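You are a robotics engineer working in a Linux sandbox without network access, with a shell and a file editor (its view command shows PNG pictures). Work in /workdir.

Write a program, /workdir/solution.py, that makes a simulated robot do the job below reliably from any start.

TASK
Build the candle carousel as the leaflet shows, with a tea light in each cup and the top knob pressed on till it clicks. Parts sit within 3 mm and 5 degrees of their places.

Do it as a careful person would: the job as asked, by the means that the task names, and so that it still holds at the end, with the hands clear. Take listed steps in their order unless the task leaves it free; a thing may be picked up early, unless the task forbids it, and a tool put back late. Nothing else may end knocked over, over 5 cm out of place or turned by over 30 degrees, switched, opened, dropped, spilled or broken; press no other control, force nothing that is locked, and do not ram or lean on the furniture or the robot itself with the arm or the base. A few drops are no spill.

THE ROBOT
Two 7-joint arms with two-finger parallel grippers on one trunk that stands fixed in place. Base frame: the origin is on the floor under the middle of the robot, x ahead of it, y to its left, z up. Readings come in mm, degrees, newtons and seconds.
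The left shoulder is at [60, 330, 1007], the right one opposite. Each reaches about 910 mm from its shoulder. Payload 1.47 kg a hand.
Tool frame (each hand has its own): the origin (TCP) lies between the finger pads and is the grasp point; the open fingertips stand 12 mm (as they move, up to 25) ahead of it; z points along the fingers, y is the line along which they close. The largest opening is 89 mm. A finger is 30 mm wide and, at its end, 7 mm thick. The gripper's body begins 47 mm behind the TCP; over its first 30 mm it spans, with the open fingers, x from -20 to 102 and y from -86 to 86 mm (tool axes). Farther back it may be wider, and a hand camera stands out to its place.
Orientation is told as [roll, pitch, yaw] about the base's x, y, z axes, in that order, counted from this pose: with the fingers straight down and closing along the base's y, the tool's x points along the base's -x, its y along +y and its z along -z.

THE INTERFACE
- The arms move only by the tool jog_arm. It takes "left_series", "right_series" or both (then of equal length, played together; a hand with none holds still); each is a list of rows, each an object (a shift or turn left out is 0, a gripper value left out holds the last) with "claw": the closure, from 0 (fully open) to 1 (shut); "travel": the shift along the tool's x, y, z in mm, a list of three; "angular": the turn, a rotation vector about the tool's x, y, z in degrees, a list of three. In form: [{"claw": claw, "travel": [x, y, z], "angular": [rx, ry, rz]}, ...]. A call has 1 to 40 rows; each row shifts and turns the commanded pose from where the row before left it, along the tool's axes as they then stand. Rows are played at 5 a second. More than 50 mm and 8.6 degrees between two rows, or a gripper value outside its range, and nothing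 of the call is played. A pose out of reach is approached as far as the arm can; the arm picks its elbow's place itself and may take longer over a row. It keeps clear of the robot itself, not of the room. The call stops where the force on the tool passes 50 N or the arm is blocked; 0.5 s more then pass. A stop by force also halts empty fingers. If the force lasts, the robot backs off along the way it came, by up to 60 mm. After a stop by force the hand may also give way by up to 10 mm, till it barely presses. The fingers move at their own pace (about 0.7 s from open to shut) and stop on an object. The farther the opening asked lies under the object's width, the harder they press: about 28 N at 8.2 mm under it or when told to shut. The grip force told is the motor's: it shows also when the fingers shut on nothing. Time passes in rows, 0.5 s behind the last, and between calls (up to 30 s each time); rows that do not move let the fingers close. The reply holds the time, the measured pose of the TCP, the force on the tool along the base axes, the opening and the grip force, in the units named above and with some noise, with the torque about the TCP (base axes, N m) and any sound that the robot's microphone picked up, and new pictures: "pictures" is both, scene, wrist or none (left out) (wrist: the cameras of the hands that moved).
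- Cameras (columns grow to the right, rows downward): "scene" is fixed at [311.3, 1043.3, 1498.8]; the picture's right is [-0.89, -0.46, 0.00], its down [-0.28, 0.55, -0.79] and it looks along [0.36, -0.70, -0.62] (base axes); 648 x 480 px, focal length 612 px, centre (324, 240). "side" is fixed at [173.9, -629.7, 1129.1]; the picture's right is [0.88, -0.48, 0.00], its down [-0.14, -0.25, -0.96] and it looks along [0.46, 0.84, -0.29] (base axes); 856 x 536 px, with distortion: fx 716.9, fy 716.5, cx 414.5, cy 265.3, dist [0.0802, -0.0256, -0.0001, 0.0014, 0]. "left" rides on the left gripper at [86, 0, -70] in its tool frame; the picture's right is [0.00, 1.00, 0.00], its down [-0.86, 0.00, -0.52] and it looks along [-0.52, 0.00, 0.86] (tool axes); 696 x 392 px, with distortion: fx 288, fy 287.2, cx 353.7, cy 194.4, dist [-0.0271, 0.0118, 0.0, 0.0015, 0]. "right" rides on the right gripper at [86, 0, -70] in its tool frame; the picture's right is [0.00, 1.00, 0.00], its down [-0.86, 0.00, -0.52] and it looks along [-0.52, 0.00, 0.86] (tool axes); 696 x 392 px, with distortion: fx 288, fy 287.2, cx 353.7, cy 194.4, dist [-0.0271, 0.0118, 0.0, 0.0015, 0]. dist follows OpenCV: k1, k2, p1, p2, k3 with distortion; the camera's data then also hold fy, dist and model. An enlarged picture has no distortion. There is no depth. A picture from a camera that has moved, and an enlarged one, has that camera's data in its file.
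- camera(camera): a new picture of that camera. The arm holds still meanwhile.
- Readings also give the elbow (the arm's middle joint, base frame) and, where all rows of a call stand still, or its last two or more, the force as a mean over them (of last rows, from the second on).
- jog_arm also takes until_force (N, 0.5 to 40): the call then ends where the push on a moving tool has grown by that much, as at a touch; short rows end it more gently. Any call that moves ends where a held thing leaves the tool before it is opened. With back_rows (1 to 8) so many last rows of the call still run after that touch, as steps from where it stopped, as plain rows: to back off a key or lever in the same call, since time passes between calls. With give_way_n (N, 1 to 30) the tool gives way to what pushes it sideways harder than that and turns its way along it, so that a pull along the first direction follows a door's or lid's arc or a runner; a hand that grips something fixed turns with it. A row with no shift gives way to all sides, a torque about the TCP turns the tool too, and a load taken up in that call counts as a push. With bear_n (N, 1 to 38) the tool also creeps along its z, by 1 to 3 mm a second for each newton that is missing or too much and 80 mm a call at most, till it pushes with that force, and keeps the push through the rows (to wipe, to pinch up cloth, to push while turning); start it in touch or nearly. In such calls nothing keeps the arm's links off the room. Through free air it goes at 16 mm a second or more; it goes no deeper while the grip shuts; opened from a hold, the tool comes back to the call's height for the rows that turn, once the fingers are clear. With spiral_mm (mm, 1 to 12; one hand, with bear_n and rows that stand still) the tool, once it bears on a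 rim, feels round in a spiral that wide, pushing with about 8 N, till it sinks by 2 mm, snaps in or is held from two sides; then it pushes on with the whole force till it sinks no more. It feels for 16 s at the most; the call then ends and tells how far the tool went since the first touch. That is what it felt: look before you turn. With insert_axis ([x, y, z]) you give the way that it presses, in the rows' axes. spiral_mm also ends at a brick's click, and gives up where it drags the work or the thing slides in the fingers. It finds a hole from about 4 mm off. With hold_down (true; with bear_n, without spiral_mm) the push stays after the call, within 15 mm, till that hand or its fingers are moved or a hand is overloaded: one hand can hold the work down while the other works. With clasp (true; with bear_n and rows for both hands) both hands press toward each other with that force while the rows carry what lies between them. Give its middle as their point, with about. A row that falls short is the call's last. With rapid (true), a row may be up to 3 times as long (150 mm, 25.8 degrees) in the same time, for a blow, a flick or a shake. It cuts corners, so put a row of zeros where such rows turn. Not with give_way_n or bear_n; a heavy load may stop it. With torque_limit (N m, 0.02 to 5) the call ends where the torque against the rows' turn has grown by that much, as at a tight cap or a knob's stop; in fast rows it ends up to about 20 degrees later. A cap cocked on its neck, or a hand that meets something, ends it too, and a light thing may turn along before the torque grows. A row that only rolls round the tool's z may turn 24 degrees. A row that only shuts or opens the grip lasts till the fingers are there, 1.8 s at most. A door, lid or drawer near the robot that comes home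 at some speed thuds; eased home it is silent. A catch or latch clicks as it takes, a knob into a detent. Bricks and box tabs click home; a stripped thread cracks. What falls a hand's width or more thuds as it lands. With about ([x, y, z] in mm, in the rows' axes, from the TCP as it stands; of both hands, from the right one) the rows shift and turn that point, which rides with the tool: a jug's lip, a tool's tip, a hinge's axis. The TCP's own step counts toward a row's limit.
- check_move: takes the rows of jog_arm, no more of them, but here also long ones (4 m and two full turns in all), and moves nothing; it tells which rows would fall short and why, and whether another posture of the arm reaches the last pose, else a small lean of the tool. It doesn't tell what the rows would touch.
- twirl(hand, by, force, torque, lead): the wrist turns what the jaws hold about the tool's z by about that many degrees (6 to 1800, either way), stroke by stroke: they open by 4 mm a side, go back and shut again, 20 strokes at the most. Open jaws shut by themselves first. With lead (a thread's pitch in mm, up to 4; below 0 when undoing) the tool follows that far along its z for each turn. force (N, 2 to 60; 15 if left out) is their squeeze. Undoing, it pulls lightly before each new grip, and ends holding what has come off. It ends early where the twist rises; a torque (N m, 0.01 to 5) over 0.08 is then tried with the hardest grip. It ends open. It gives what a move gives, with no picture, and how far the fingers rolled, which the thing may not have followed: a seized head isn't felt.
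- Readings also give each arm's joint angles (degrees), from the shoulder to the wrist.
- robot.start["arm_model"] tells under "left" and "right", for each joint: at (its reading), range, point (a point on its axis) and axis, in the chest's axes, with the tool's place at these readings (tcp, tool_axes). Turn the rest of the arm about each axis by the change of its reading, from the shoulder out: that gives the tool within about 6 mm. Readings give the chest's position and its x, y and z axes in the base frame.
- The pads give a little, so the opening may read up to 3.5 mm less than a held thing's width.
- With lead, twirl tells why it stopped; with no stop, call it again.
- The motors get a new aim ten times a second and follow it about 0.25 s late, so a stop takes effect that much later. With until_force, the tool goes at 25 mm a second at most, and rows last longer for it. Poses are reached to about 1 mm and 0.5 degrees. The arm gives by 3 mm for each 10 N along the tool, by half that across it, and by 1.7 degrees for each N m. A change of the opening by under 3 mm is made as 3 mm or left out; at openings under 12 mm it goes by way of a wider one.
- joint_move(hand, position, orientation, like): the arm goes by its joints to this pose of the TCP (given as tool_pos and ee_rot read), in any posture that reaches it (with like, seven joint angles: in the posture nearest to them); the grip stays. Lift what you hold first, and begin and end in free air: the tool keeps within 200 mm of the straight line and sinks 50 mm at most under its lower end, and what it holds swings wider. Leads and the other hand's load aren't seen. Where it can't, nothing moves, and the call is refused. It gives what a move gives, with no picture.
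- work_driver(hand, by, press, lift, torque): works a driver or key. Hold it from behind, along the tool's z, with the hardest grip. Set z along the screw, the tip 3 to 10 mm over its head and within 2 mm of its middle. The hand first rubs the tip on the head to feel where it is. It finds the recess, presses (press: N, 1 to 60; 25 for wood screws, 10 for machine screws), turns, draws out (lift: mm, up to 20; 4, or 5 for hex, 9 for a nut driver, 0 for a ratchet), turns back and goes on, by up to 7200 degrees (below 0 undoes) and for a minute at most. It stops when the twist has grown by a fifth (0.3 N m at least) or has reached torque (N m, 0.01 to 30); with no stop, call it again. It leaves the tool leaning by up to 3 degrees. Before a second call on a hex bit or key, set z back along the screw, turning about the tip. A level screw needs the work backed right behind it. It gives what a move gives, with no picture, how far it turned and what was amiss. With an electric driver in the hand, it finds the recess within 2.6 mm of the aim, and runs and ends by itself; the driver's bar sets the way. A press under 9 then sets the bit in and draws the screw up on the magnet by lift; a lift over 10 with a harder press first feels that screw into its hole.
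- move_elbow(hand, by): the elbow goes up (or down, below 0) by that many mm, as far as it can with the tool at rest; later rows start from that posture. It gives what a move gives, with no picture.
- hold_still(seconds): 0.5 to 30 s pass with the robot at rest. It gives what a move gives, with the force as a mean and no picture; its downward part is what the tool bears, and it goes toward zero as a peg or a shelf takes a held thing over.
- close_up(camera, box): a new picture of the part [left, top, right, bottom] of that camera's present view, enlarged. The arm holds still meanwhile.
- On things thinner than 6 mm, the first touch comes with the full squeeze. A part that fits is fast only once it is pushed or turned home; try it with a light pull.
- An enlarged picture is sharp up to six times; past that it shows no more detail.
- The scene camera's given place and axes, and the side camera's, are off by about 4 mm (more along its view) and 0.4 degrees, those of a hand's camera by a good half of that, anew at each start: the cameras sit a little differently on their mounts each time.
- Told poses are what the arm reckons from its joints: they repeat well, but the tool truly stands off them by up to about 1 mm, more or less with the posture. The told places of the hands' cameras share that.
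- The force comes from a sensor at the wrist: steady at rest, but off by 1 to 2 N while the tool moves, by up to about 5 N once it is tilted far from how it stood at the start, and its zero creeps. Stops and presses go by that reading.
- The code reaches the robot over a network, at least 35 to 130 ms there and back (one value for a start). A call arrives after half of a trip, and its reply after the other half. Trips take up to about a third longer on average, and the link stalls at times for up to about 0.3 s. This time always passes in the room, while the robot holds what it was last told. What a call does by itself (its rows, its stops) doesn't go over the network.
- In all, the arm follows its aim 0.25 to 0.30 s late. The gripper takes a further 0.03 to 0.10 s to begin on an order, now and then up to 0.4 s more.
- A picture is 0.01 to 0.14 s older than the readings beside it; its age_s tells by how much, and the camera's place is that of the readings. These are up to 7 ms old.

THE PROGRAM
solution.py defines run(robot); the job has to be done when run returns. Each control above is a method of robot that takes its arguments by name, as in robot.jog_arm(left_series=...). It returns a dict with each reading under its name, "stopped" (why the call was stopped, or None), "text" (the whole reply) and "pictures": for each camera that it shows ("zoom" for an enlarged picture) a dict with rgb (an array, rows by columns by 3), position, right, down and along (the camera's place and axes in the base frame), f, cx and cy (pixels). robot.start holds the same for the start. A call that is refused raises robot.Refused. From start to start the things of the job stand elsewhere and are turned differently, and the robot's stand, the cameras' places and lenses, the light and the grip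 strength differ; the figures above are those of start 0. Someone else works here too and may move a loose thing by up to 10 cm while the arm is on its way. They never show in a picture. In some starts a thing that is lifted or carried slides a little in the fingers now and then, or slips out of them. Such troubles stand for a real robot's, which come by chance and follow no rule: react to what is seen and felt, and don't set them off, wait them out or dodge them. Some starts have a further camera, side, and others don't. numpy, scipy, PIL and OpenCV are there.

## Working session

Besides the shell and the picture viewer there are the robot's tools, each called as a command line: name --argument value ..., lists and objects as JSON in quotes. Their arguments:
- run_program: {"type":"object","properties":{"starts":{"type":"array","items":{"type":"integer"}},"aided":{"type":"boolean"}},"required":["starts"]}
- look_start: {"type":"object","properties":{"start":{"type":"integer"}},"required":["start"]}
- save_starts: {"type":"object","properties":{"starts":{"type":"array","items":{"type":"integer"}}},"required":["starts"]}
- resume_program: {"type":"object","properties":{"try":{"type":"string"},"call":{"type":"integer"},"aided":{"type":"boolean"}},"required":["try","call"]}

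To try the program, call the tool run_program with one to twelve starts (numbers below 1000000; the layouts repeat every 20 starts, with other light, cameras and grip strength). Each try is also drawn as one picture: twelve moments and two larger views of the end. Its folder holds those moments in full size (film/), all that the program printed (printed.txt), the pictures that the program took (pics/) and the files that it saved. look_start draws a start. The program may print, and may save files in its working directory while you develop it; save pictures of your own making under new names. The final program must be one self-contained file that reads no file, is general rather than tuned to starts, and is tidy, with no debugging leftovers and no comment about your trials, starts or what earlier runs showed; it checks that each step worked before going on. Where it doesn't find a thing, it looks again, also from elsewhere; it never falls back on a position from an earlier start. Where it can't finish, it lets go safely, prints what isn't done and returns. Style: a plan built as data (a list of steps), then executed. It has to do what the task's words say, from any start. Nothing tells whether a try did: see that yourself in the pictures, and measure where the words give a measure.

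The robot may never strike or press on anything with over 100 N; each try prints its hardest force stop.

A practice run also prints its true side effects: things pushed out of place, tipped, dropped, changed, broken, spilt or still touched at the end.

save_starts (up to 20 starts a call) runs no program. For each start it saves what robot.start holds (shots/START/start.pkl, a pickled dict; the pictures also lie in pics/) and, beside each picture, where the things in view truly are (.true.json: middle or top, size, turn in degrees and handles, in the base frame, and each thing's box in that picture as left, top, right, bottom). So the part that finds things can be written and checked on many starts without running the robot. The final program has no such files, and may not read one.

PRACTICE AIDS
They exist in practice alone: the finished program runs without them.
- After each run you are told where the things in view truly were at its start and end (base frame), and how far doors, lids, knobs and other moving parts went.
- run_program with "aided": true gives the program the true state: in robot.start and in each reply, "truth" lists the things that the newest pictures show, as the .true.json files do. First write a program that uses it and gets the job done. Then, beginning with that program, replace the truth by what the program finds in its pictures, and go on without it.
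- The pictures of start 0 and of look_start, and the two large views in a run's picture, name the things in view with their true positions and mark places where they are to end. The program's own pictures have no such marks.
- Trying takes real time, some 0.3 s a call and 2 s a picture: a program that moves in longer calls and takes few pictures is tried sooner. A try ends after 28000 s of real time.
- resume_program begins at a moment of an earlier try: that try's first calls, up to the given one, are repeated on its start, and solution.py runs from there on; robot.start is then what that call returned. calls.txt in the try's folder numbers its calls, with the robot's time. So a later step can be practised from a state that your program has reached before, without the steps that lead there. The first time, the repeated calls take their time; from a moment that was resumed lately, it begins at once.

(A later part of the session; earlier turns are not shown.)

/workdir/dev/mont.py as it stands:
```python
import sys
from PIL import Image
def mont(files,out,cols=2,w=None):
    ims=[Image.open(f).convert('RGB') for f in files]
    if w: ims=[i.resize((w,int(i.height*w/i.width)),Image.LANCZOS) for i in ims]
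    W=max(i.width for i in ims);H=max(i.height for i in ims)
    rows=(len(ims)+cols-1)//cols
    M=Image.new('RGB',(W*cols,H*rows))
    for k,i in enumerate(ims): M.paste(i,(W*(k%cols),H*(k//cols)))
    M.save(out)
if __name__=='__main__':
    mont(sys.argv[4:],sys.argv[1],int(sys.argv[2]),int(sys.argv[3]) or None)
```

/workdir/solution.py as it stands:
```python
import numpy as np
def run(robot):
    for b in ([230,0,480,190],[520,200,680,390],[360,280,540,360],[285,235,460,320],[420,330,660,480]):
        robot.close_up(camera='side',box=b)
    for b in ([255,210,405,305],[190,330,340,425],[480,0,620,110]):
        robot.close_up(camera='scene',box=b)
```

```bash
cd /workdir; cat > dev/lib0.py <<'E'
import numpy as np, time
from scipy.spatial.transform import Rotation as Rot
np.set_printoptions(precision=2,suppress=True,linewidth=170)
R0=np.diag([-1.,1,-1])
def rz(a): return Rot.from_euler('z',a,degrees=True).as_matrix()
def ry(a): return Rot.from_euler('y',a,degrees=True).as_matrix()
def rx(a): return Rot.from_euler('x',a,degrees=True).as_matrix()
def toolR(az,tilt): return rz(az)@ry(-tilt)@np.diag([1.,-1,-1])
def rpy(R): return Rot.from_matrix(R@R0.T).as_euler('xyz',degrees=True)
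def fromrpy(a): return Rot.from_euler('xyz',a,degrees=True).as_matrix()@R0
class Hand:
    def __init__(s,robot,name):
        s.robot,s.name=robot,name; s.read(robot.start); s.claw=0
    def read(s,r):
        n=s.name; s.r=r
        if n+'_tool_pos' in r:
            s.p=np.array(r[n+'_tool_pos'],float); s.R=fromrpy(r[n+'_ee_rot']); s.w=r[n+'_width']
            s.F=np.array(r[n+'_ft_force']); s.q=np.array(r[n+'_joint angles'])
        return r
    def rows(s,way,step=40,turn=8):
        p,R=s.p,s.R; out=[]
        for w in way:
            p1=np.array(w[0],float); R1=w[1] if len(w)>1 and w[1] is not None else R
            rv=Rot.from_matrix(R.T@R1).as_rotvec(degrees=True)
            n=max(1,int(np.ceil(max(np.linalg.norm(p1-p)/step,np.linalg.norm(rv)/turn))))
            d=(p1-p)/n; dR=Rot.from_rotvec(rv/n,degrees=True).as_matrix()
            for i in range(n):
                row={'travel':(R.T@d).tolist(),'angular':(rv/n).tolist()}
                if len(w)>2: row['claw']=w[2]
                out.append(row); R=R@dR
            p=p1
        return out
    def jog(s,rows,**k):
        return s.read(s.robot.jog_arm(**{s.name+'_series':rows},**k))
    def go(s,*way,step=40,turn=8,**k):
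        r=s.jog(s.rows(way,step,turn),**k)
        w=way[-1]
        print(s.name,'go',np.array(w[0]),'err',s.p-w[0],'rot',Rot.from_matrix(s.R@w[1].T).as_rotvec(degrees=True) if len(w)>1 and w[1] is not None else '', 'F',s.F,'w',s.w,'q',s.q,r['stopped'] or '')
        return r
    def jm(s,p,R,like):
        r=s.read(s.robot.joint_move(hand=s.name,position=list(map(float,p)),orientation=rpy(R).tolist(),like=list(map(float,like))))
        print(s.name,'jm',s.p-p,s.q,r['stopped'],r['clock']); return r
def proj(c,P):
    d=np.asarray(P,float)-c['position']; z=d@c['along']
    return np.array([c['cx']+c['f']*(d@c['right'])/z,c['cy']+c.get('fy',c['f'])*(d@c['down'])/z])
def zoom(robot,name,c,P,half):
    u=proj(c,P); H,W=c['rgb'].shape[:2]
    z=(np.asarray(P)-c['position'])@c['along']
    hh=max(half*c['f']/z,H/12); hw=hh*W/H
    u=np.clip(u,[hw,hh],[W-hw,H-hh])
    return robot.close_up(camera=name,box=[int(u[0]-hw),int(u[1]-hh),int(u[0]+hw),int(u[1]+hh)])
E
cat dev/lib0.py > solution.py; cat >> solution.py <<'E'
def run(robot):
    L=Hand(robot,'left');Rr=Hand(robot,'right')
    Rr.go(((420,-450,1050),None))
    print(Rr.r['text'])
    L.jm((600,280,1010),toolR(0,30),[0,0,0,120,0,30,0])
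    print(L.r['text'])
    r=robot.camera(camera='left'); print(r['text'], r.keys())
    robot.camera(camera='scene')
    for P,az,half in [((700,250,742),0,100),((700,250,742),-60,100),((695,605,752),20,50),((700,463,752),0,70),((795,-15,750),-25,60),((660,25,740),-20,75),((590,250,740),0,30)]:
        R=toolR(az,31.2)
        cam=np.array(P)+[0,0,260]
        p=cam-R@np.array([86,0,-70])
        if P[0]==795: L.go(((620,-20,980),R))
        L.go((p+[0,0,60],R),(p,R),pictures='wrist')
        zoom(robot,'left',L.r['pictures']['left'],P,half)
        L.go((p+[0,0,80],R))
E
```

```text
(no output)
```

run_program --starts '[0]'

```text
start 0: the program ran to its end; ended at 34 s after 26 calls; force stops 0; side effects: none; picture: runs/004_start0/film.png
truly, at the start (base frame, mm): carousel post middle [795.0, 95.0, 823.0], turned -90.0 degrees; wooden tree middle [795.0, 17.0, 760.0], turned -90.0 degrees; wooden tree middle [795.0, -47.0, 760.0], turned -90.0 degrees; candle cup middle [705.0, 100.0, 732.0], turned -90.0 degrees; tea light middle [615.0, 100.0, 734.0], turned -90.0 degrees; candle cup middle [705.0, 25.0, 732.0], turned -90.0 degrees; tea light middle [615.0, 25.0, 734.0], turned -90.0 degrees; candle cup middle [705.0, -50.0, 732.0], turned -90.0 degrees; tea light middle [615.0, -50.0, 734.0], turned -90.0 degrees; candle cup middle [705.0, -125.0, 732.0], turned -90.0 degrees; tea light middle [615.0, -125.0, 734.0], turned -90.0 degrees; fan hub middle [695.0, 605.0, 745.0], turned -90.0 degrees; fan blade middle [618.0, 395.0, 742.0], turned 0.0 degrees; fan blade middle [618.0, 463.0, 742.0], turned 0.0 degrees; fan blade middle [618.0, 531.0, 742.0], turned 0.0 degrees; fan blade middle [748.0, 395.0, 742.0], turned 0.0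 degrees
truly, at the end (base frame, mm): carousel post middle [795.0, 95.0, 823.0], turned -90.0 degrees; wooden tree middle [795.0, 17.0, 760.0], turned -90.0 degrees; wooden tree middle [795.0, -47.0, 760.0], turned -90.0 degrees; candle cup middle [705.0, 100.0, 732.0], turned -90.0 degrees; tea light middle [615.0, 100.0, 734.0], turned -90.0 degrees; candle cup middle [705.0, 25.0, 732.0], turned -90.0 degrees; tea light middle [615.0, 25.0, 734.0], turned -90.0 degrees; candle cup middle [705.0, -50.0, 732.0], turned -90.0 degrees; tea light middle [615.0, -50.0, 734.0], turned -90.0 degrees; candle cup middle [705.0, -125.0, 732.0], turned -90.0 degrees; tea light middle [615.0, -125.0, 734.0], turned -90.0 degrees; fan hub middle [695.0, 605.0, 745.0], turned -90.0 degrees; fan blade middle [618.0, 395.0, 742.0], turned 0.0 degrees; fan blade middle [618.0, 463.0, 742.0], turned 0.0 degrees; fan blade middle [618.0, 531.0, 742.0], turned 0.0 degrees; fan blade middle [748.0, 395.0, 742.0], turned 0.0 degrees
angles: [45.2, -33.4, -49.2, 121.4, -24.8, 82.7, -175.4]
right_elbow: [-5.2, -452.1, 1269.9]
chest position: [0.0, 0.1, 1007.1]
chest axes: [[1.0, 0.0, 0.0], [0.0, 1.0, 0.0], [0.0, 0.0, 1.0]]
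taken dict_keys(['stopped', 'text', 'taken', 'pictures'])
left go [662.7  250.   897.57] err [ 1.   -0.1   0.53] rot [-0.08 -0.2   0.25] F [ 0.2 -0.5 -0.2] w 88.8 q [  2.3  16.1   4.3 121.6 -22.1  11.9  26.8] 
left go [662.7  250.   977.57] err [-1.1   0.5  -0.47] rot [ 0.09  0.2  -0.35] F [ 0.  -0.8 -0.9] w 88.8 q [ -1.    8.3   9.2 117.7 -12.9  23.9  17.7] 
left go [681.35 282.3  897.57] err [1.65 0.2  0.73] rot [ 0.  -0.   0.4] F [-0.1 -1.3  0.3] w 88.8 q [-25.5  27.1  26.4 102.8  24.9  40.3 -80.3] 
left go [681.35 282.3  977.57] err [-1.25  0.5  -0.97] rot [-0.13 -0.37 -0.04] F [-0.2 -1.1 -0.5] w 88.8 q [-26.5  20.8  26.5  98.4  24.5  50.  -76.6] 
left go [659.95 592.24 907.57] err [ 1.25 -0.14  0.73] rot [ 0.29  0.21 -0.19] F [ 0.1 -0.6 -0.2] w 88.8 q [-22.1  22.5  -1.4 110.5   7.5  16.1 -10.1] 
left go [659.95 592.24 987.57] err [-0.05  0.16  0.63] rot [-0.24 -0.09 -0.06] F [ 0.1 -0.9 -0.1] w 88.8 q [-21.7  15.9  -2.5 105.9   6.4  27.3  -8.7] 
left go [662.7  463.   907.57] err [0.2  0.   0.13] rot [ 0.  -0.2  0.4] F [ 0.1 -0.8  0.2] w 88.8 q [-20.8  16.5   8.7 119.1  17.1  14.5 -28.2] 
left go [662.7  463.   987.57] err [-0.5   0.   -1.47] rot [-0.09  0.   -0.15] F [ 0.4 -0.6 -0.6] w 88.8 q [-20.    9.5   6.7 114.3  13.7  26.5 -24.4] 
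left go [620 -20 980] err [-0.3  0.6 -0.3] rot [ 0.17  0.36 -0.  ] F [-0.2 -1.3 -0.3] w 88.8 q [ 15.8  18.4  18.4 104.2 -19.4  28.7  21.3] 
left go [761.2    0.76 905.57] err [ 1.   -1.06  0.23] rot [ 0.07 -0.25 -0.1 ] F [-0.2 -0.9 -0.1] w 88.8 q [ 13.1  46.9  17.5  73.  -21.6  31.2  12.1] 
left go [761.2    0.76 985.57] err [-0.8   0.34  0.63] rot [-0.23  0.11 -0.06] F [-0.3 -0.6 -0.4] w 88.8 q [ 12.6  42.6  19.7  67.1 -18.6  41.6   9.3] 
left go [624.95  37.76 895.57] err [0.75 0.04 0.63] rot [ 0.24 -0.09 -0.14] F [-0.4 -0.9  0.3] w 88.8 q [ 14.9  21.3  12.1 114.4 -27.8  15.2  29.8] 
left go [624.95  37.76 975.57] err [-0.45  0.34 -1.07] rot [-0.16  0.06  0.2 ] F [-0.5 -1.4 -1.4] w 88.8 q [ 10.8  14.   17.9 111.1 -18.7  25.5  22.1] 
left go [552.7  250.   895.57] err [1.2  0.4  0.93] rot [ 0.17 -0.   -0.1 ] F [ 0.5 -0.7 -0.5] w 88.8 q [ -4.2  -1.4  10.9 144.2 -28.3   7.   33.9] 
left go [552.7  250.   975.57] err [-0.8  -0.4   0.53] rot [ 0.09  0.1  -0.05] F [ 0.2 -1.1 -0.3] w 88.8 q [  1.  -11.7   8.9 140.4  -9.8  20.7  18.3]
```

```bash
cd /workdir; head -50 runs/004_start0/printed.txt | cut -c1-220; ls runs/004_start0/pics/*.png; python3 dev/mont.py /tmp/a.png 3 0 runs/004_start0/pics/00{1,2,3,4,5,6,7,8}*.png runs/004_start0/pics/010*.png; cat runs/004_start0/pics/00{3,4}*.json
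```

```text
right go [ 420 -450 1050] err [ 0.8 -0.7 -0.6] rot  F [ 0.5 -0.3  0.2] w 88.8 q [  45.5  -33.5  -49.5  121.3  -24.9   82.7 -175.5] 
clock: 2.8
left_tool_pos: [260.9, 676.8, 1074.1]
left_ee_rot: [-0.1, 0.0, 0.0]
left_ft_force: [0.3, -0.1, -0.1]
left_moment: [0.02, 0.05, 0.0]
left_width: 88.8
left_gripper_force: 0.1
left_joint angles: [-37.0, -16.2, -19.6, 115.0, -5.4, 80.4, 125.1]
left_elbow: [22.1, 322.9, 1301.9]
right_tool_pos: [420.8, -450.7, 1049.4]
right_ee_rot: [0.2, 0.0, 0.1]
right_ft_force: [0.5, -0.3, 0.2]
right_moment: [0.05, 0.05, 0.0]
right_width: 88.8
right_gripper_force: 0.0
right_joint angles: [45.5, -33.5, -49.5, 121.3, -24.9, 82.7, -175.5]
right_elbow: [-5.0, -453.1, 1270.0]
right joints allow a turn about the tool's z of: [360.0, -40.0]
chest position: [0.1, 0.2, 1007.1]
chest axes: [[1.0, 0.0, -0.0001], [0.0, 1.0, -0.0001], [0.0001, 0.0001, 1.0]]
left jm [-0.4 -0.4 -0.4] [  4.1  -5.7   1.7 128.   -5.9  28.2  10.2] None 6.0
clock: 6.0
left_tool_pos: [599.6, 279.6, 1009.6]
left_ee_rot: [-0.1, 29.8, 179.8]
left_ft_force: [0.3, -0.7, -0.4]
left_moment: [0.1, 0.03, 0.06]
left_width: 88.8
left_gripper_force: 0.0
left_joint angles: [4.1, -5.7, 1.7, 128.0, -5.9, 28.2, 10.2]
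left_elbow: [83.1, 326.9, 1304.0]
right_tool_pos: [420.6, -450.7, 1049.7]
right_ee_rot: [0.0, 0.0, 0.0]
right_ft_force: [-0.1, 0.0, 0.0]
right_moment: [-0.01, -0.01, 0.0]
right_width: 88.8
right_gripper_force: 0.1
right_joint angles: [45.2, -33.4, -49.2, 121.4, -24.8, 82.7, -175.4]
right_elbow: [-5.2, -452.1, 1269.9]
chest position: [0.0, 0.1, 1007.1]
chest axes: [[1.0, 0.0, 0.0], [0.0, 1.0, 0.0], [0.0, 0.0, 1.0]]
taken dict_keys(['stopped', 'text', 'taken', 'pictures'])
left go [662.7  250.   897.57] err [ 1.   -0.1   0.53] rot [-0.08 -0.2   0.25] F [ 0.2 -0.5 -0.2] w 88.8 q [  2.3  16.1   4.3 121.6 -22.1  11.9  26.8] 
left go [662.7  250.   977.57] err [-1.1   0.5  -0.47] rot [ 0.09  0.2  -0.35] F [ 0.  -0.8 -0.9] w 88.8 q [ -1.    8.3   9.2 117.7 -12.9  23.9  17.7] 
left go [681.35 282.3  897.57] err [1.65 0.2  0.73] rot [ 0.  -0.   0.4] F [-0.1 -1.3  0.3] w 88.8 q [-25.5  27.1  26.4 102.8  24.9  40.3 -80.3] 
left go [681.35 282.3  977.57] err [-1.25  0.5  -0.97] rot [-0.13 -0.37 -0.04] F [-0.2 -1.1 -0.5] w 88.8 q [-26.5  20.8  26.5  98.4  24.5  50.  -76.6] 
left go [659.95 592.24 907.57] err [ 1.25 -0.14  0.73] rot [ 0.29  0.21 -0.19] F [ 0.1 -0.6 -0.2] w 88.8 q [-22.1  22.5  -1.4 110.5   7.5  16.1 -10.1] 
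left go [659.95 592.24 987.57] err [-0.05  0.16  0.63] rot [-0.24 -0.09 -0.06] F [ 0.1 -0.9 -0.1] w 88.8 q [-21.7  15.9  -2.5 105.9   6.4  27.3  -8.7] 
left go [662.7  463.   907.57] err [0.2  0.   0.13] rot [ 0.  -0.2  0.4] F [ 0.1 -0.8  0.2] w 88.8 q [-20.8  16.5   8.7 119.1  17.1  14.5 -28.2] 
left go [662.7  463.   987.57] err [-0.5   0.   -1.47] rot [-0.09  0.   -0.15] F [ 0.4 -0.6 -0.6] w 88.8 q [-20.    9.5   6.7 114.3  13.7  26.5 -24.4] 
runs/004_start0/pics/000_left.png
runs/004_start0/pics/000_right.png
runs/004_start0/pics/000_scene.png
runs/004_start0/pics/000_side.png
runs/004_start0/pics/004_left.png
runs/004_start0/pics/005_scene.png
runs/004_start0/pics/006_left.png
runs/004_start0/pics/007_zoom.png
runs/004_start0/pics/009_left.png
runs/004_start0/pics/011_zoom.png
runs/004_start0/pics/013_left.png
runs/004_start0/pics/014_zoom.png
runs/004_start0/pics/017_left.png
runs/004_start0/pics/018_zoom.png
runs/004_start0/pics/022_left.png
runs/004_start0/pics/023_zoom.png
runs/004_start0/pics/025_left.png
runs/004_start0/pics/027_zoom.png
runs/004_start0/pics/029_left.png
runs/004_start0/pics/030_zoom.png
{"position": [638.4, 279.9, 1113.5], "right": [-0.0028, -1.0, -0.0013], "down": [-0.9997, 0.0028, 0.023], "along": [-0.023, 0.0014, -0.9997], "f": 288.0, "cx": 353.7, "cy": 194.4, "fy": 287.2, "dist": [-0.0271, 0.0118, 0.0, 0.0015, 0], "model": "radial", "age_s": 0.024}Traceback (most recent call last):
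  File "/workdir/dev/mont.py", line 12, in <module>
    mont(sys.argv[4:],sys.argv[1],int(sys.argv[2]),int(sys.argv[3]) or None)
    ~~~~^^^^^^^^^^^^^^^^^^^^^^^^^^^^^^^^^^^^^^^^^^^^^^^^^^^^^^^^^^^^^^^^^^^^
  File "/workdir/dev/mont.py", line 4, in mont
    ims=[Image.open(f).convert('RGB') for f in files]
         ~~~~~~~~~~^^^
    fp = builtins.open(filename, "rb")
FileNotFoundError: [Errno 2] No such file or directory: 'runs/004_start0/pics/001*.png'
cat: 'runs/004_start0/pics/003*.json': No such file or directory
```

View /tmp/a.png

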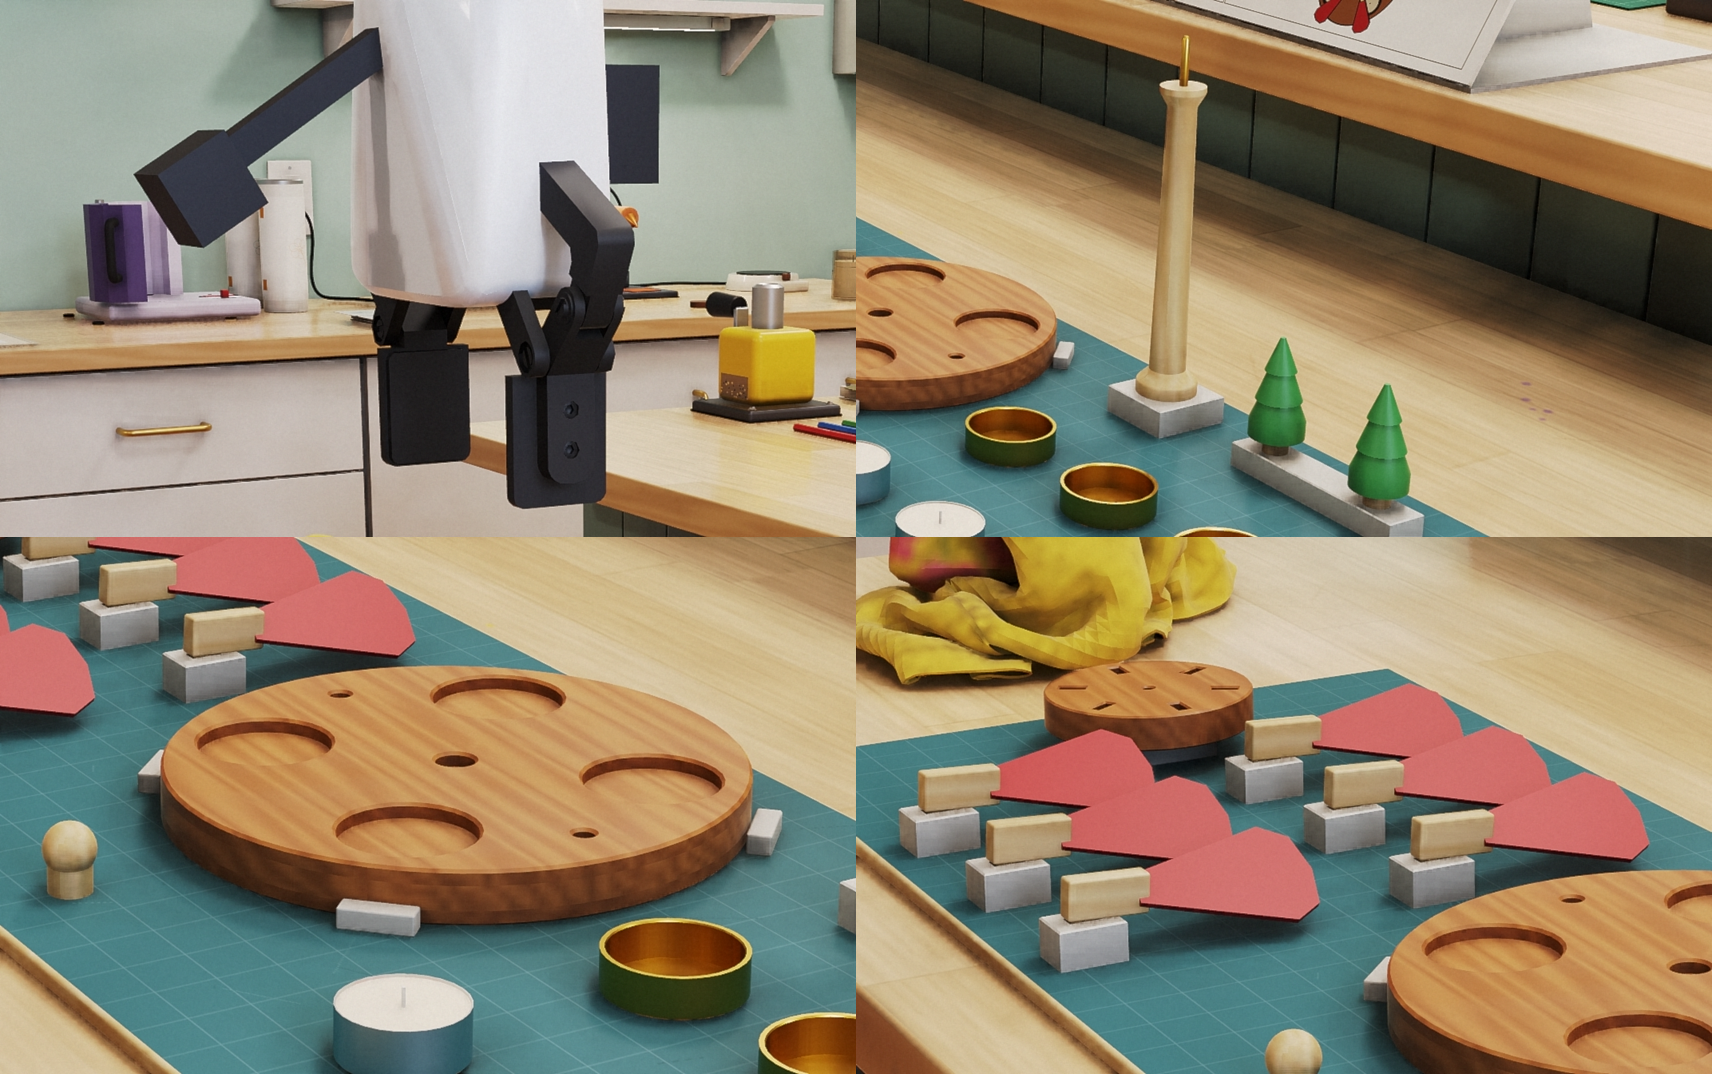

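```bash
cd /workdir; P=runs/004_start0/pics; python3 dev/mont.py /tmp/a.png 2 0 $P/004_left.png $P/006_left.png $P/007_zoom.png $P/014_zoom.png $P/018_zoom.png $P/023_zoom.png $P/027_zoom.png $P/030_zoom.png
```

```text
(no output)
```

View /tmp/a.png

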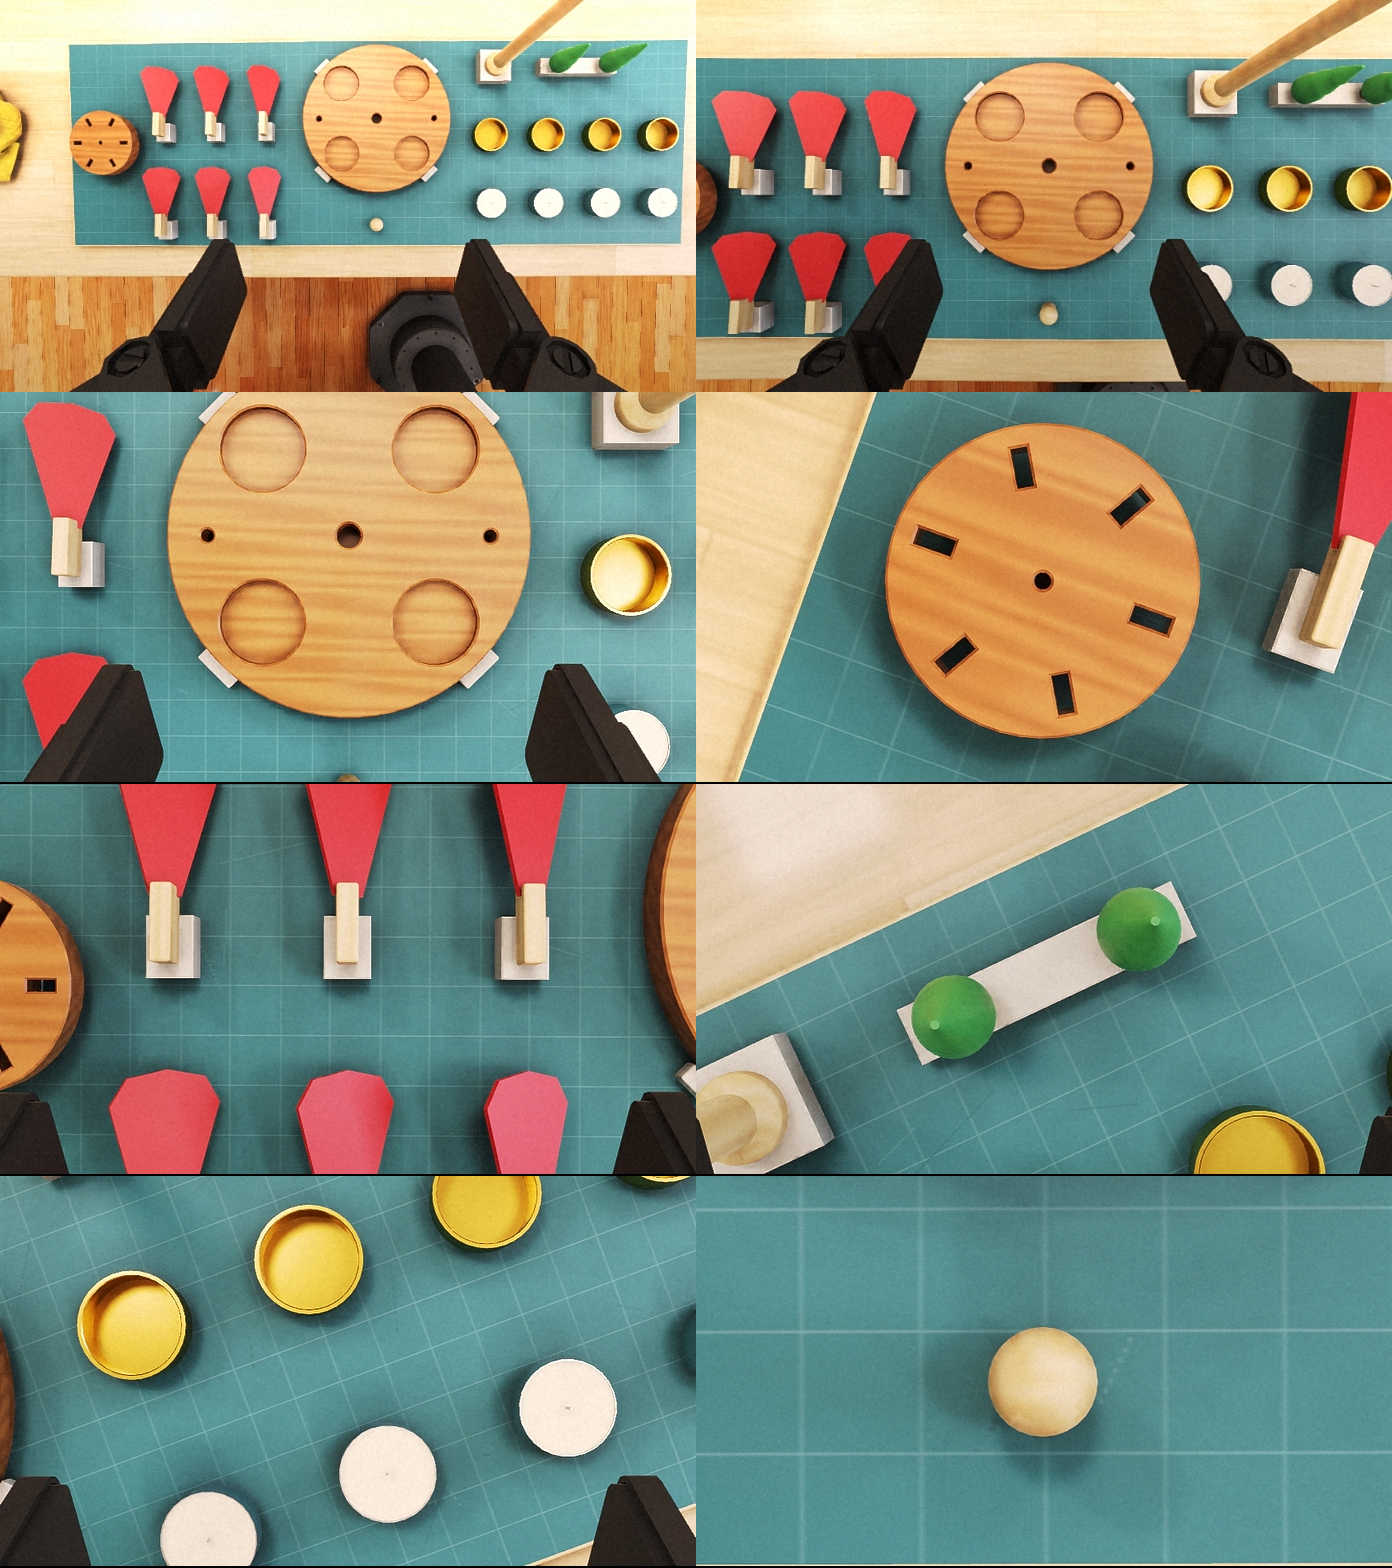

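```bash
cd /workdir; cat > dev/vis.py <<'E'
import json, numpy as np, cv2
np.set_printoptions(precision=2,suppress=True,linewidth=170)
def load(path):
    path=path.replace('.png','')
    c=json.load(open(path+'.json'))
    for k in ('position','right','down','along','dist'):
        if k in c: c[k]=np.array(c[k],float)
    c['rgb']=cv2.imread(path+'.png')[:,:,::-1].copy()
    return c
def proj(c,P):
    d=np.asarray(P,float)-c['position']; z=d@c['along']
    x=(d@c['right'])/z; y=(d@c['down'])/z
    if 'dist' in c:
        k1,k2,p1,p2,k3=c['dist']; r2=x*x+y*y; s=1+k1*r2+k2*r2**2+k3*r2**3
        x,y=x*s+2*p1*x*y+p2*(r2+2*x*x),y*s+p1*(r2+2*y*y)+2*p2*x*y
    return np.stack([c['cx']+c['f']*x,c['cy']+c.get('fy',c['f'])*y],-1)
def plane(c,O,U,V,ur,vr,s,grid=10):
    "picture of the plane O+uU+vV, u to the right, v up, s px/mm"
    u=np.arange(ur[0]*s,ur[1]*s)/s; v=np.arange(vr[1]*s,vr[0]*s,-1)/s
    P=np.array(O,float)+u[None,:,None]*np.array(U,float)+v[:,None,None]*np.array(V,float)
    m=proj(c,P).astype(np.float32)-0.5
    im=cv2.remap(c['rgb'],m[...,0],m[...,1],cv2.INTER_CUBIC)
    if grid:
        ov=im.copy()
        for a in range(int(np.ceil(ur[0]/grid))*grid,int(ur[1]),grid):
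            x=int(round((a-ur[0])*s)); cv2.line(ov,(x,0),(x,im.shape[0]),(0,0,255),1)
        for a in range(int(np.ceil(vr[0]/grid))*grid,int(vr[1]),grid):
            y=int(round((vr[1]-a)*s)); cv2.line(ov,(0,y),(im.shape[1],y),(0,0,255),1)
        im=cv2.addWeighted(im,.7,ov,.3,0)
        for a in range(int(np.ceil(ur[0]/grid))*grid,int(ur[1]),grid):
            cv2.putText(im,str(a),(int((a-ur[0])*s)+1,10),0,.33,(255,0,255),1)
        for a in range(int(np.ceil(vr[0]/grid))*grid,int(vr[1]),grid):
            cv2.putText(im,str(a),(0,int((vr[1]-a)*s)-1),0,.33,(255,0,255),1)
    return im
def facing(c,O,ur,vr,s,grid=10):
    d=np.array(O,float)-c['position']; U=np.cross(d,[0,0,1.]); U/=np.linalg.norm(U)
    return plane(c,O,U,[0,0,1],ur,vr,s,grid)
def save(f,*ims,vert=False):
    if vert:
        W=max(i.shape[1] for i in ims); M=np.vstack([np.pad(i,((0,0),(0,W-i.shape[1]),(0,0))) for i in ims])
    else:
        H=max(i.shape[0] for i in ims); M=np.hstack([np.pad(i,((0,H-i.shape[0]),(0,0),(0,0))) for i in ims])
    cv2.imwrite(f,M[:,:,::-1])
E
cat > /tmp/t.py <<'E'
import sys; sys.path.insert(0,'dev')
from vis import *
P='runs/004_start0/pics/'
a=plane(load(P+'007_zoom'),(700,250,742),(0,-1,0),(1,0,0),(-100,100),(-100,80),5)
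b=plane(load(P+'014_zoom'),(695,605,752),(0,-1,0),(1,0,0),(-45,45),(-45,45),10,5)
save('/tmp/a.png',a,b)
P='runs/003_start0/pics/'
c=load(P+'002_zoom')
a=facing(c,(795,95,726),(-30,30),(-10,200),5)
b=facing(c,(795,-47,726),(-25,25),(-10,80),10,5)
c=load(P+'001_zoom')
d=plane(c,(462.2,-24.6-44.4-5,1030.3),(1,0,0),(0,0,1),(-120,80),(-30,170),5)
save('/tmp/b.png',a,b,d)
E
python3 /tmp/t.py
```

```text
(no output)
```

View /tmp/a.png

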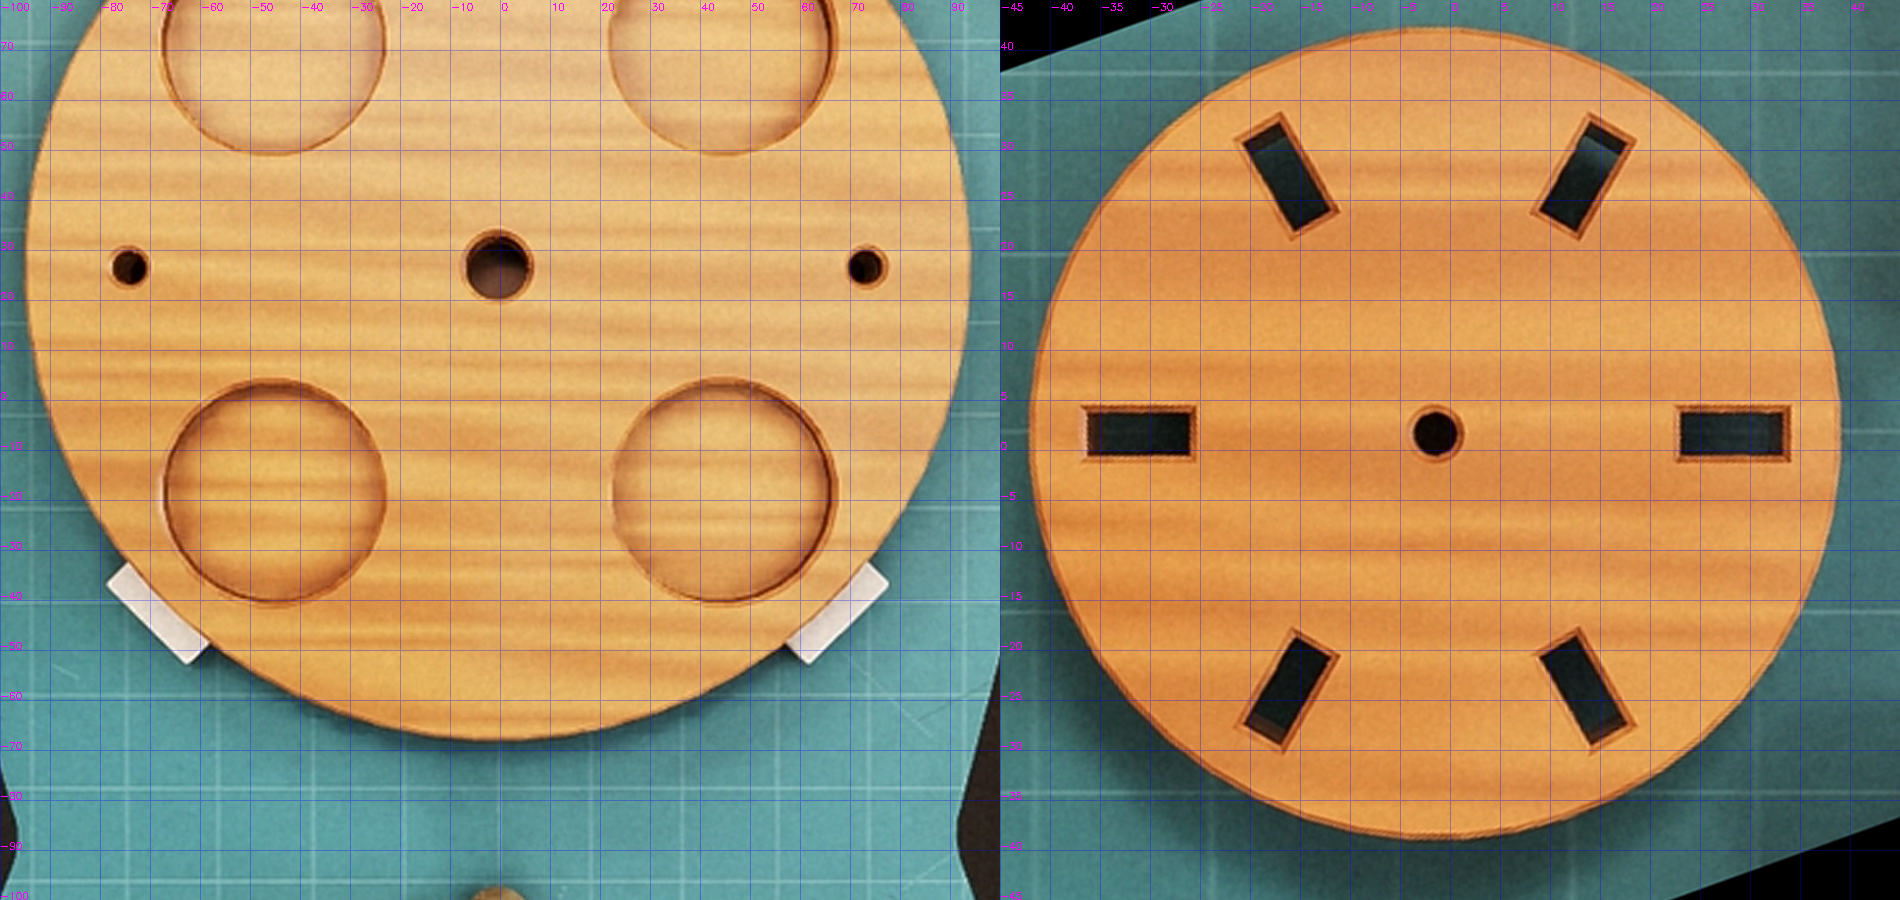

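View /tmp/b.png

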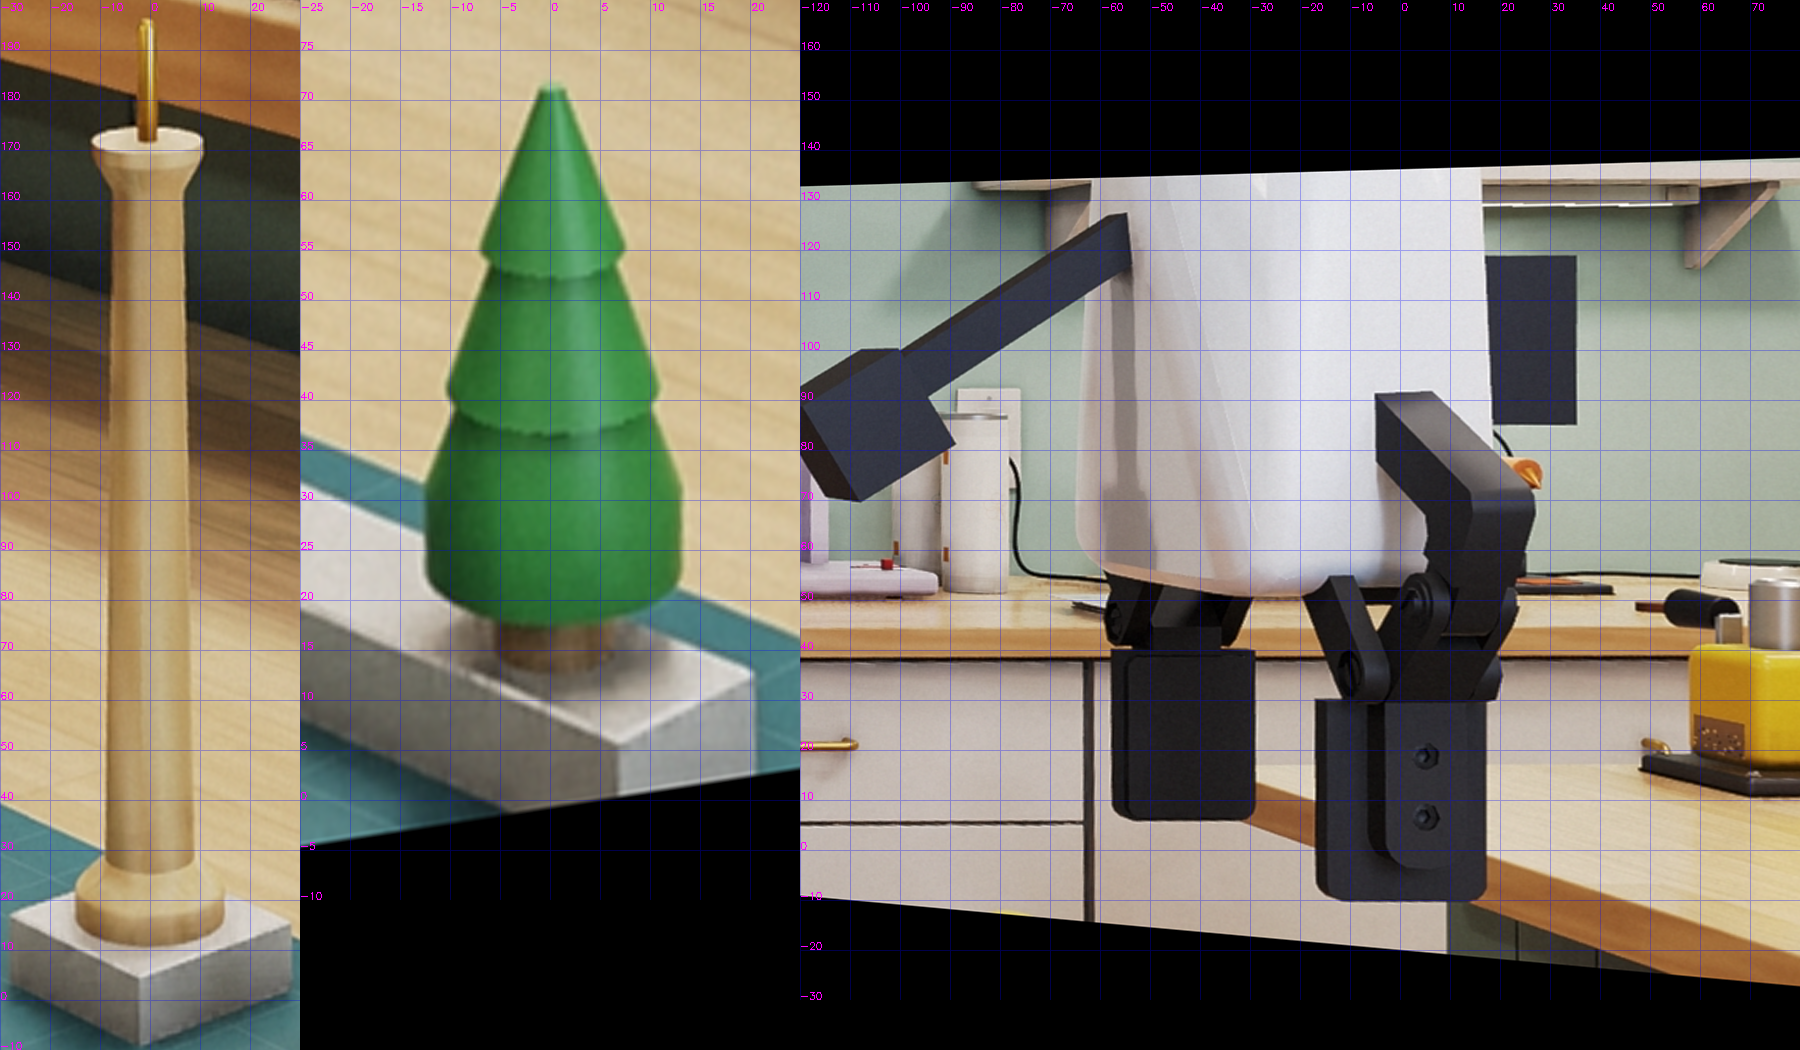

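```bash
cd /workdir; cat dev/lib0.py > solution.py; cat >> solution.py <<'E'
def run(robot):
    L=Hand(robot,'left');Rr=Hand(robot,'right')
    side=robot.start['pictures']['side']
    Rr.go(((350,-250,800),None))
    P=np.array([560,150,1000.])
    R=toolR(-26.3,0)
    L.jm(P,R,[0,0,0,120,0,60,0])
    for i in range(3):
        L.read(robot.hold_still(seconds=0.5)); print('hold',L.p-P)
    zoom(robot,'side',side,P+[0,0,110],160)
    L.jog([{'claw':0.5}]); print(L.w,L.p-P)
    zoom(robot,'side',side,P+[0,0,50],100)
    R=toolR(63.7,0)
    L.go((P,R))
    for i in range(3):
        L.jog([{}]); print('zero',L.p-P,L.r['clock'])
    zoom(robot,'side',side,P+[0,0,110],160)
    for c in (0,0.3,0.5,0.7,0.85,0.9,1):
        L.jog([{'claw':c}]); print(c,L.w,L.r['left_gripper_force'],L.p-P,L.r['clock'])
        if c in(0,0.85): zoom(robot,'side',side,P+[0,0,50],100)
    R=toolR(0,20)
    for d in ([30,0,0],[0,0,0],[0.5,0,0],[1,0,0],[1.5,0,0],[1,0,0],[0.5,0,0],[0,0,0],[0,.5,0],[0,1,0],[0,0,0],[0,0,-10],[0,0,-20],[0,0,0]):
        L.go((P+d,R))
    print('open loop')
    for d in ([.3,0,0],)*4+([-.3,0,0],)*4+([0,.3,0],)*4+([0,0,0],)*2:
        L.jog([{'travel':(R.T@d).tolist()}]); print(d,L.p-P)
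    L.jog([{'travel':(R.T@[0,0,-2]).tolist()}]*10); print(L.p-P)
    L.jog([{'travel':(R.T@[0,0,2]).tolist()}]*10); print(L.p-P)
    L.jog([{'travel':(R.T@[0,0,-20]).tolist()}]*2+[{}]*3); print(L.p-P)
    L.jog([{'travel':(R.T@[0,0,20]).tolist()}]*2+[{}]*3); print(L.p-P)
    print(L.r['text'])
E
```

```text
(no output)
```

run_program --starts '[0]'

```text
start 0: the program ran to its end; ended at 55 s after 54 calls; force stops 0; side effects: none; picture: runs/005_start0/film.png
truly, at the start (base frame, mm): carousel post middle [795.0, 95.0, 823.0], turned -90.0 degrees; wooden tree middle [795.0, 17.0, 760.0], turned -90.0 degrees; wooden tree middle [795.0, -47.0, 760.0], turned -90.0 degrees; candle cup middle [705.0, 100.0, 732.0], turned -90.0 degrees; tea light middle [615.0, 100.0, 734.0], turned -90.0 degrees; candle cup middle [705.0, 25.0, 732.0], turned -90.0 degrees; tea light middle [615.0, 25.0, 734.0], turned -90.0 degrees; candle cup middle [705.0, -50.0, 732.0], turned -90.0 degrees; tea light middle [615.0, -50.0, 734.0], turned -90.0 degrees; candle cup middle [705.0, -125.0, 732.0], turned -90.0 degrees; tea light middle [615.0, -125.0, 734.0], turned -90.0 degrees; fan hub middle [695.0, 605.0, 745.0], turned -90.0 degrees; fan blade middle [618.0, 395.0, 742.0], turned 0.0 degrees; fan blade middle [618.0, 463.0, 742.0], turned 0.0 degrees; fan blade middle [618.0, 531.0, 742.0], turned 0.0 degrees; fan blade middle [748.0, 395.0, 742.0], turned 0.0 degrees
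truly, at the end (base frame, mm): carousel post middle [795.0, 95.0, 823.0], turned -90.0 degrees; wooden tree middle [795.0, 17.0, 760.0], turned -90.0 degrees; wooden tree middle [795.0, -47.0, 760.0], turned -90.0 degrees; candle cup middle [705.0, 100.0, 732.0], turned -90.0 degrees; tea light middle [615.0, 100.0, 734.0], turned -90.0 degrees; candle cup middle [705.0, 25.0, 732.0], turned -90.0 degrees; tea light middle [615.0, 25.0, 734.0], turned -90.0 degrees; candle cup middle [705.0, -50.0, 732.0], turned -90.0 degrees; tea light middle [615.0, -50.0, 734.0], turned -90.0 degrees; candle cup middle [705.0, -125.0, 732.0], turned -90.0 degrees; tea light middle [615.0, -125.0, 734.0], turned -90.0 degrees; fan hub middle [695.0, 605.0, 745.0], turned -90.0 degrees; fan blade middle [618.0, 395.0, 742.0], turned 0.0 degrees; fan blade middle [618.0, 463.0, 742.0], turned 0.0 degrees; fan blade middle [618.0, 531.0, 742.0], turned 0.0 degrees; fan blade middle [748.0, 395.0, 742.0], turned 0.0 degrees
 0.07] F [-0.1 -0.4 -0.4] w 0.0 q [ 19.1  -2.    2.9 120.1 -10.6  43.5  28.6] 
left go [ 560.5  150.  1000. ] err [ 0.   0.2 -0.1] rot [ 0.1   0.5  -0.37] F [-0.2 -0.6 -0.3] w 0.0 q [ 19.1  -1.7   2.9 119.4 -10.1  44.5  27.7] 
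left go [ 560.  150. 1000.] err [ 0.2 -1.1  0.6] rot [-0.  -0.1 -0. ] F [-0.1 -0.9 -0.5] w 0.0 q [ 19.2  -1.9   3.  119.9 -10.6  43.8  28.7] 
left go [ 560.   150.5 1000. ] err [-0.2  1.4 -0.2] rot [-0.09 -0.1   0.07] F [ 0.1 -0.6 -0.1] w 0.0 q [ 19.1  -2.2   2.8 120.4 -10.5  43.5  28.5] 
left go [ 560.  151. 1000.] err [ 0.2 -0.1 -0.4] rot [-0.09 -0.1   0.07] F [ 0.1 -0.6 -0.5] w 0.0 q [ 19.1  -2.1   2.9 120.2 -10.5  43.6  28.6] 
left go [ 560.  150. 1000.] err [-0.4 -0.7 -0.1] rot [0.38 0.1  0.04] F [ 0.  -0.6 -0.4] w 0.0 q [ 19.2  -1.8   3.1 119.7 -11.   44.3  29. ] 
left go [560. 150. 990.] err [0.  0.3 0.5] rot [-0.09 -0.1   0.07] F [ 0.2 -0.4 -0.4] w 0.0 q [ 19.1  -1.6   2.9 121.2 -10.9  42.1  29.1] 
left go [560. 150. 980.] err [0.  0.1 0. ] rot [-0.09 -0.1   0.07] F [ 0.  -0.6 -0.4] w 0.0 q [ 19.   -0.9   3.  122.2 -11.3  40.6  29.5] 
left go [ 560.  150. 1000.] err [-0.1 -0.6 -0.2] rot [0.09 0.3  0.03] F [ 0.  -0.5 -0.5] w 0.0 q [ 19.1  -1.8   3.1 119.7 -10.5  44.3  28.6] 
open loop
[0.3, 0, 0] [0.9 0.  0.1]
[0.3, 0, 0] [0.9 0.  0. ]
[0.3, 0, 0] [0.9 0.  0. ]
[0.3, 0, 0] [ 2.2 -0.7  0.3]
[-0.3, 0, 0] [ 0.9 -0.2  0.4]
[-0.3, 0, 0] [ 0.9 -0.2  0.3]
[-0.3, 0, 0] [ 0.9 -0.2  0.3]
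[-0.3, 0, 0] [ 0.9 -0.2  0.3]
[0, 0.3, 0] [ 0.9 -0.2  0.3]
[0, 0.3, 0] [ 0.9 -0.2  0.3]
[0, 0.3, 0] [0.4 1.1 0.2]
[0, 0.3, 0] [0.5 0.9 0.2]
[0, 0, 0] [0.5 0.9 0.2]
[0, 0, 0] [0.4 0.9 0.2]
[  0.1   1.6 -20.6]
[ 0.4  0.3 -0.1]
[  0.1   1.1 -40.4]
[0.5 0.7 0. ]
clock: 55.4
left_tool_pos: [560.5, 150.7, 1000.0]
left_ee_rot: [-0.1, 19.7, -180.0]
left_ft_force: [-0.1, -0.3, -0.2]
left_mean force: [-0.09, -0.27, -0.21]
left_moment: [0.04, -0.01, 0.02]
left_width: 0.0
left_gripper_force: 22.8
left_joint angles: [18.7, -1.8, 3.3, 119.6, -10.4, 44.3, 28.4]
left_elbow: [100.0, 313.2, 1301.1]
right_tool_pos: [349.3, -249.5, 799.7]
right_ee_rot: [0.0, 0.0, 0.0]
right_ft_force: [0.0, -0.2, 0.1]
right_mean force: [-0.03, -0.19, 0.11]
right_moment: [0.03, -0.01, 0.0]
right_width: 88.8
right_gripper_force: 0.1
right_joint angles: [15.3, -12.8, 0.2, 162.8, 0.1, 30.0, -164.5]
right_elbow: [46.8, -333.0, 1303.9]
left joints allow a turn about the tool's z of: [200.0, -140.0]
chest position: [0.0, 0.1, 1007.1]
chest axes: [[1.0, 0.0, 0.0], [0.0, 1.0, 0.0], [0.0, 0.0, 1.0]]
```

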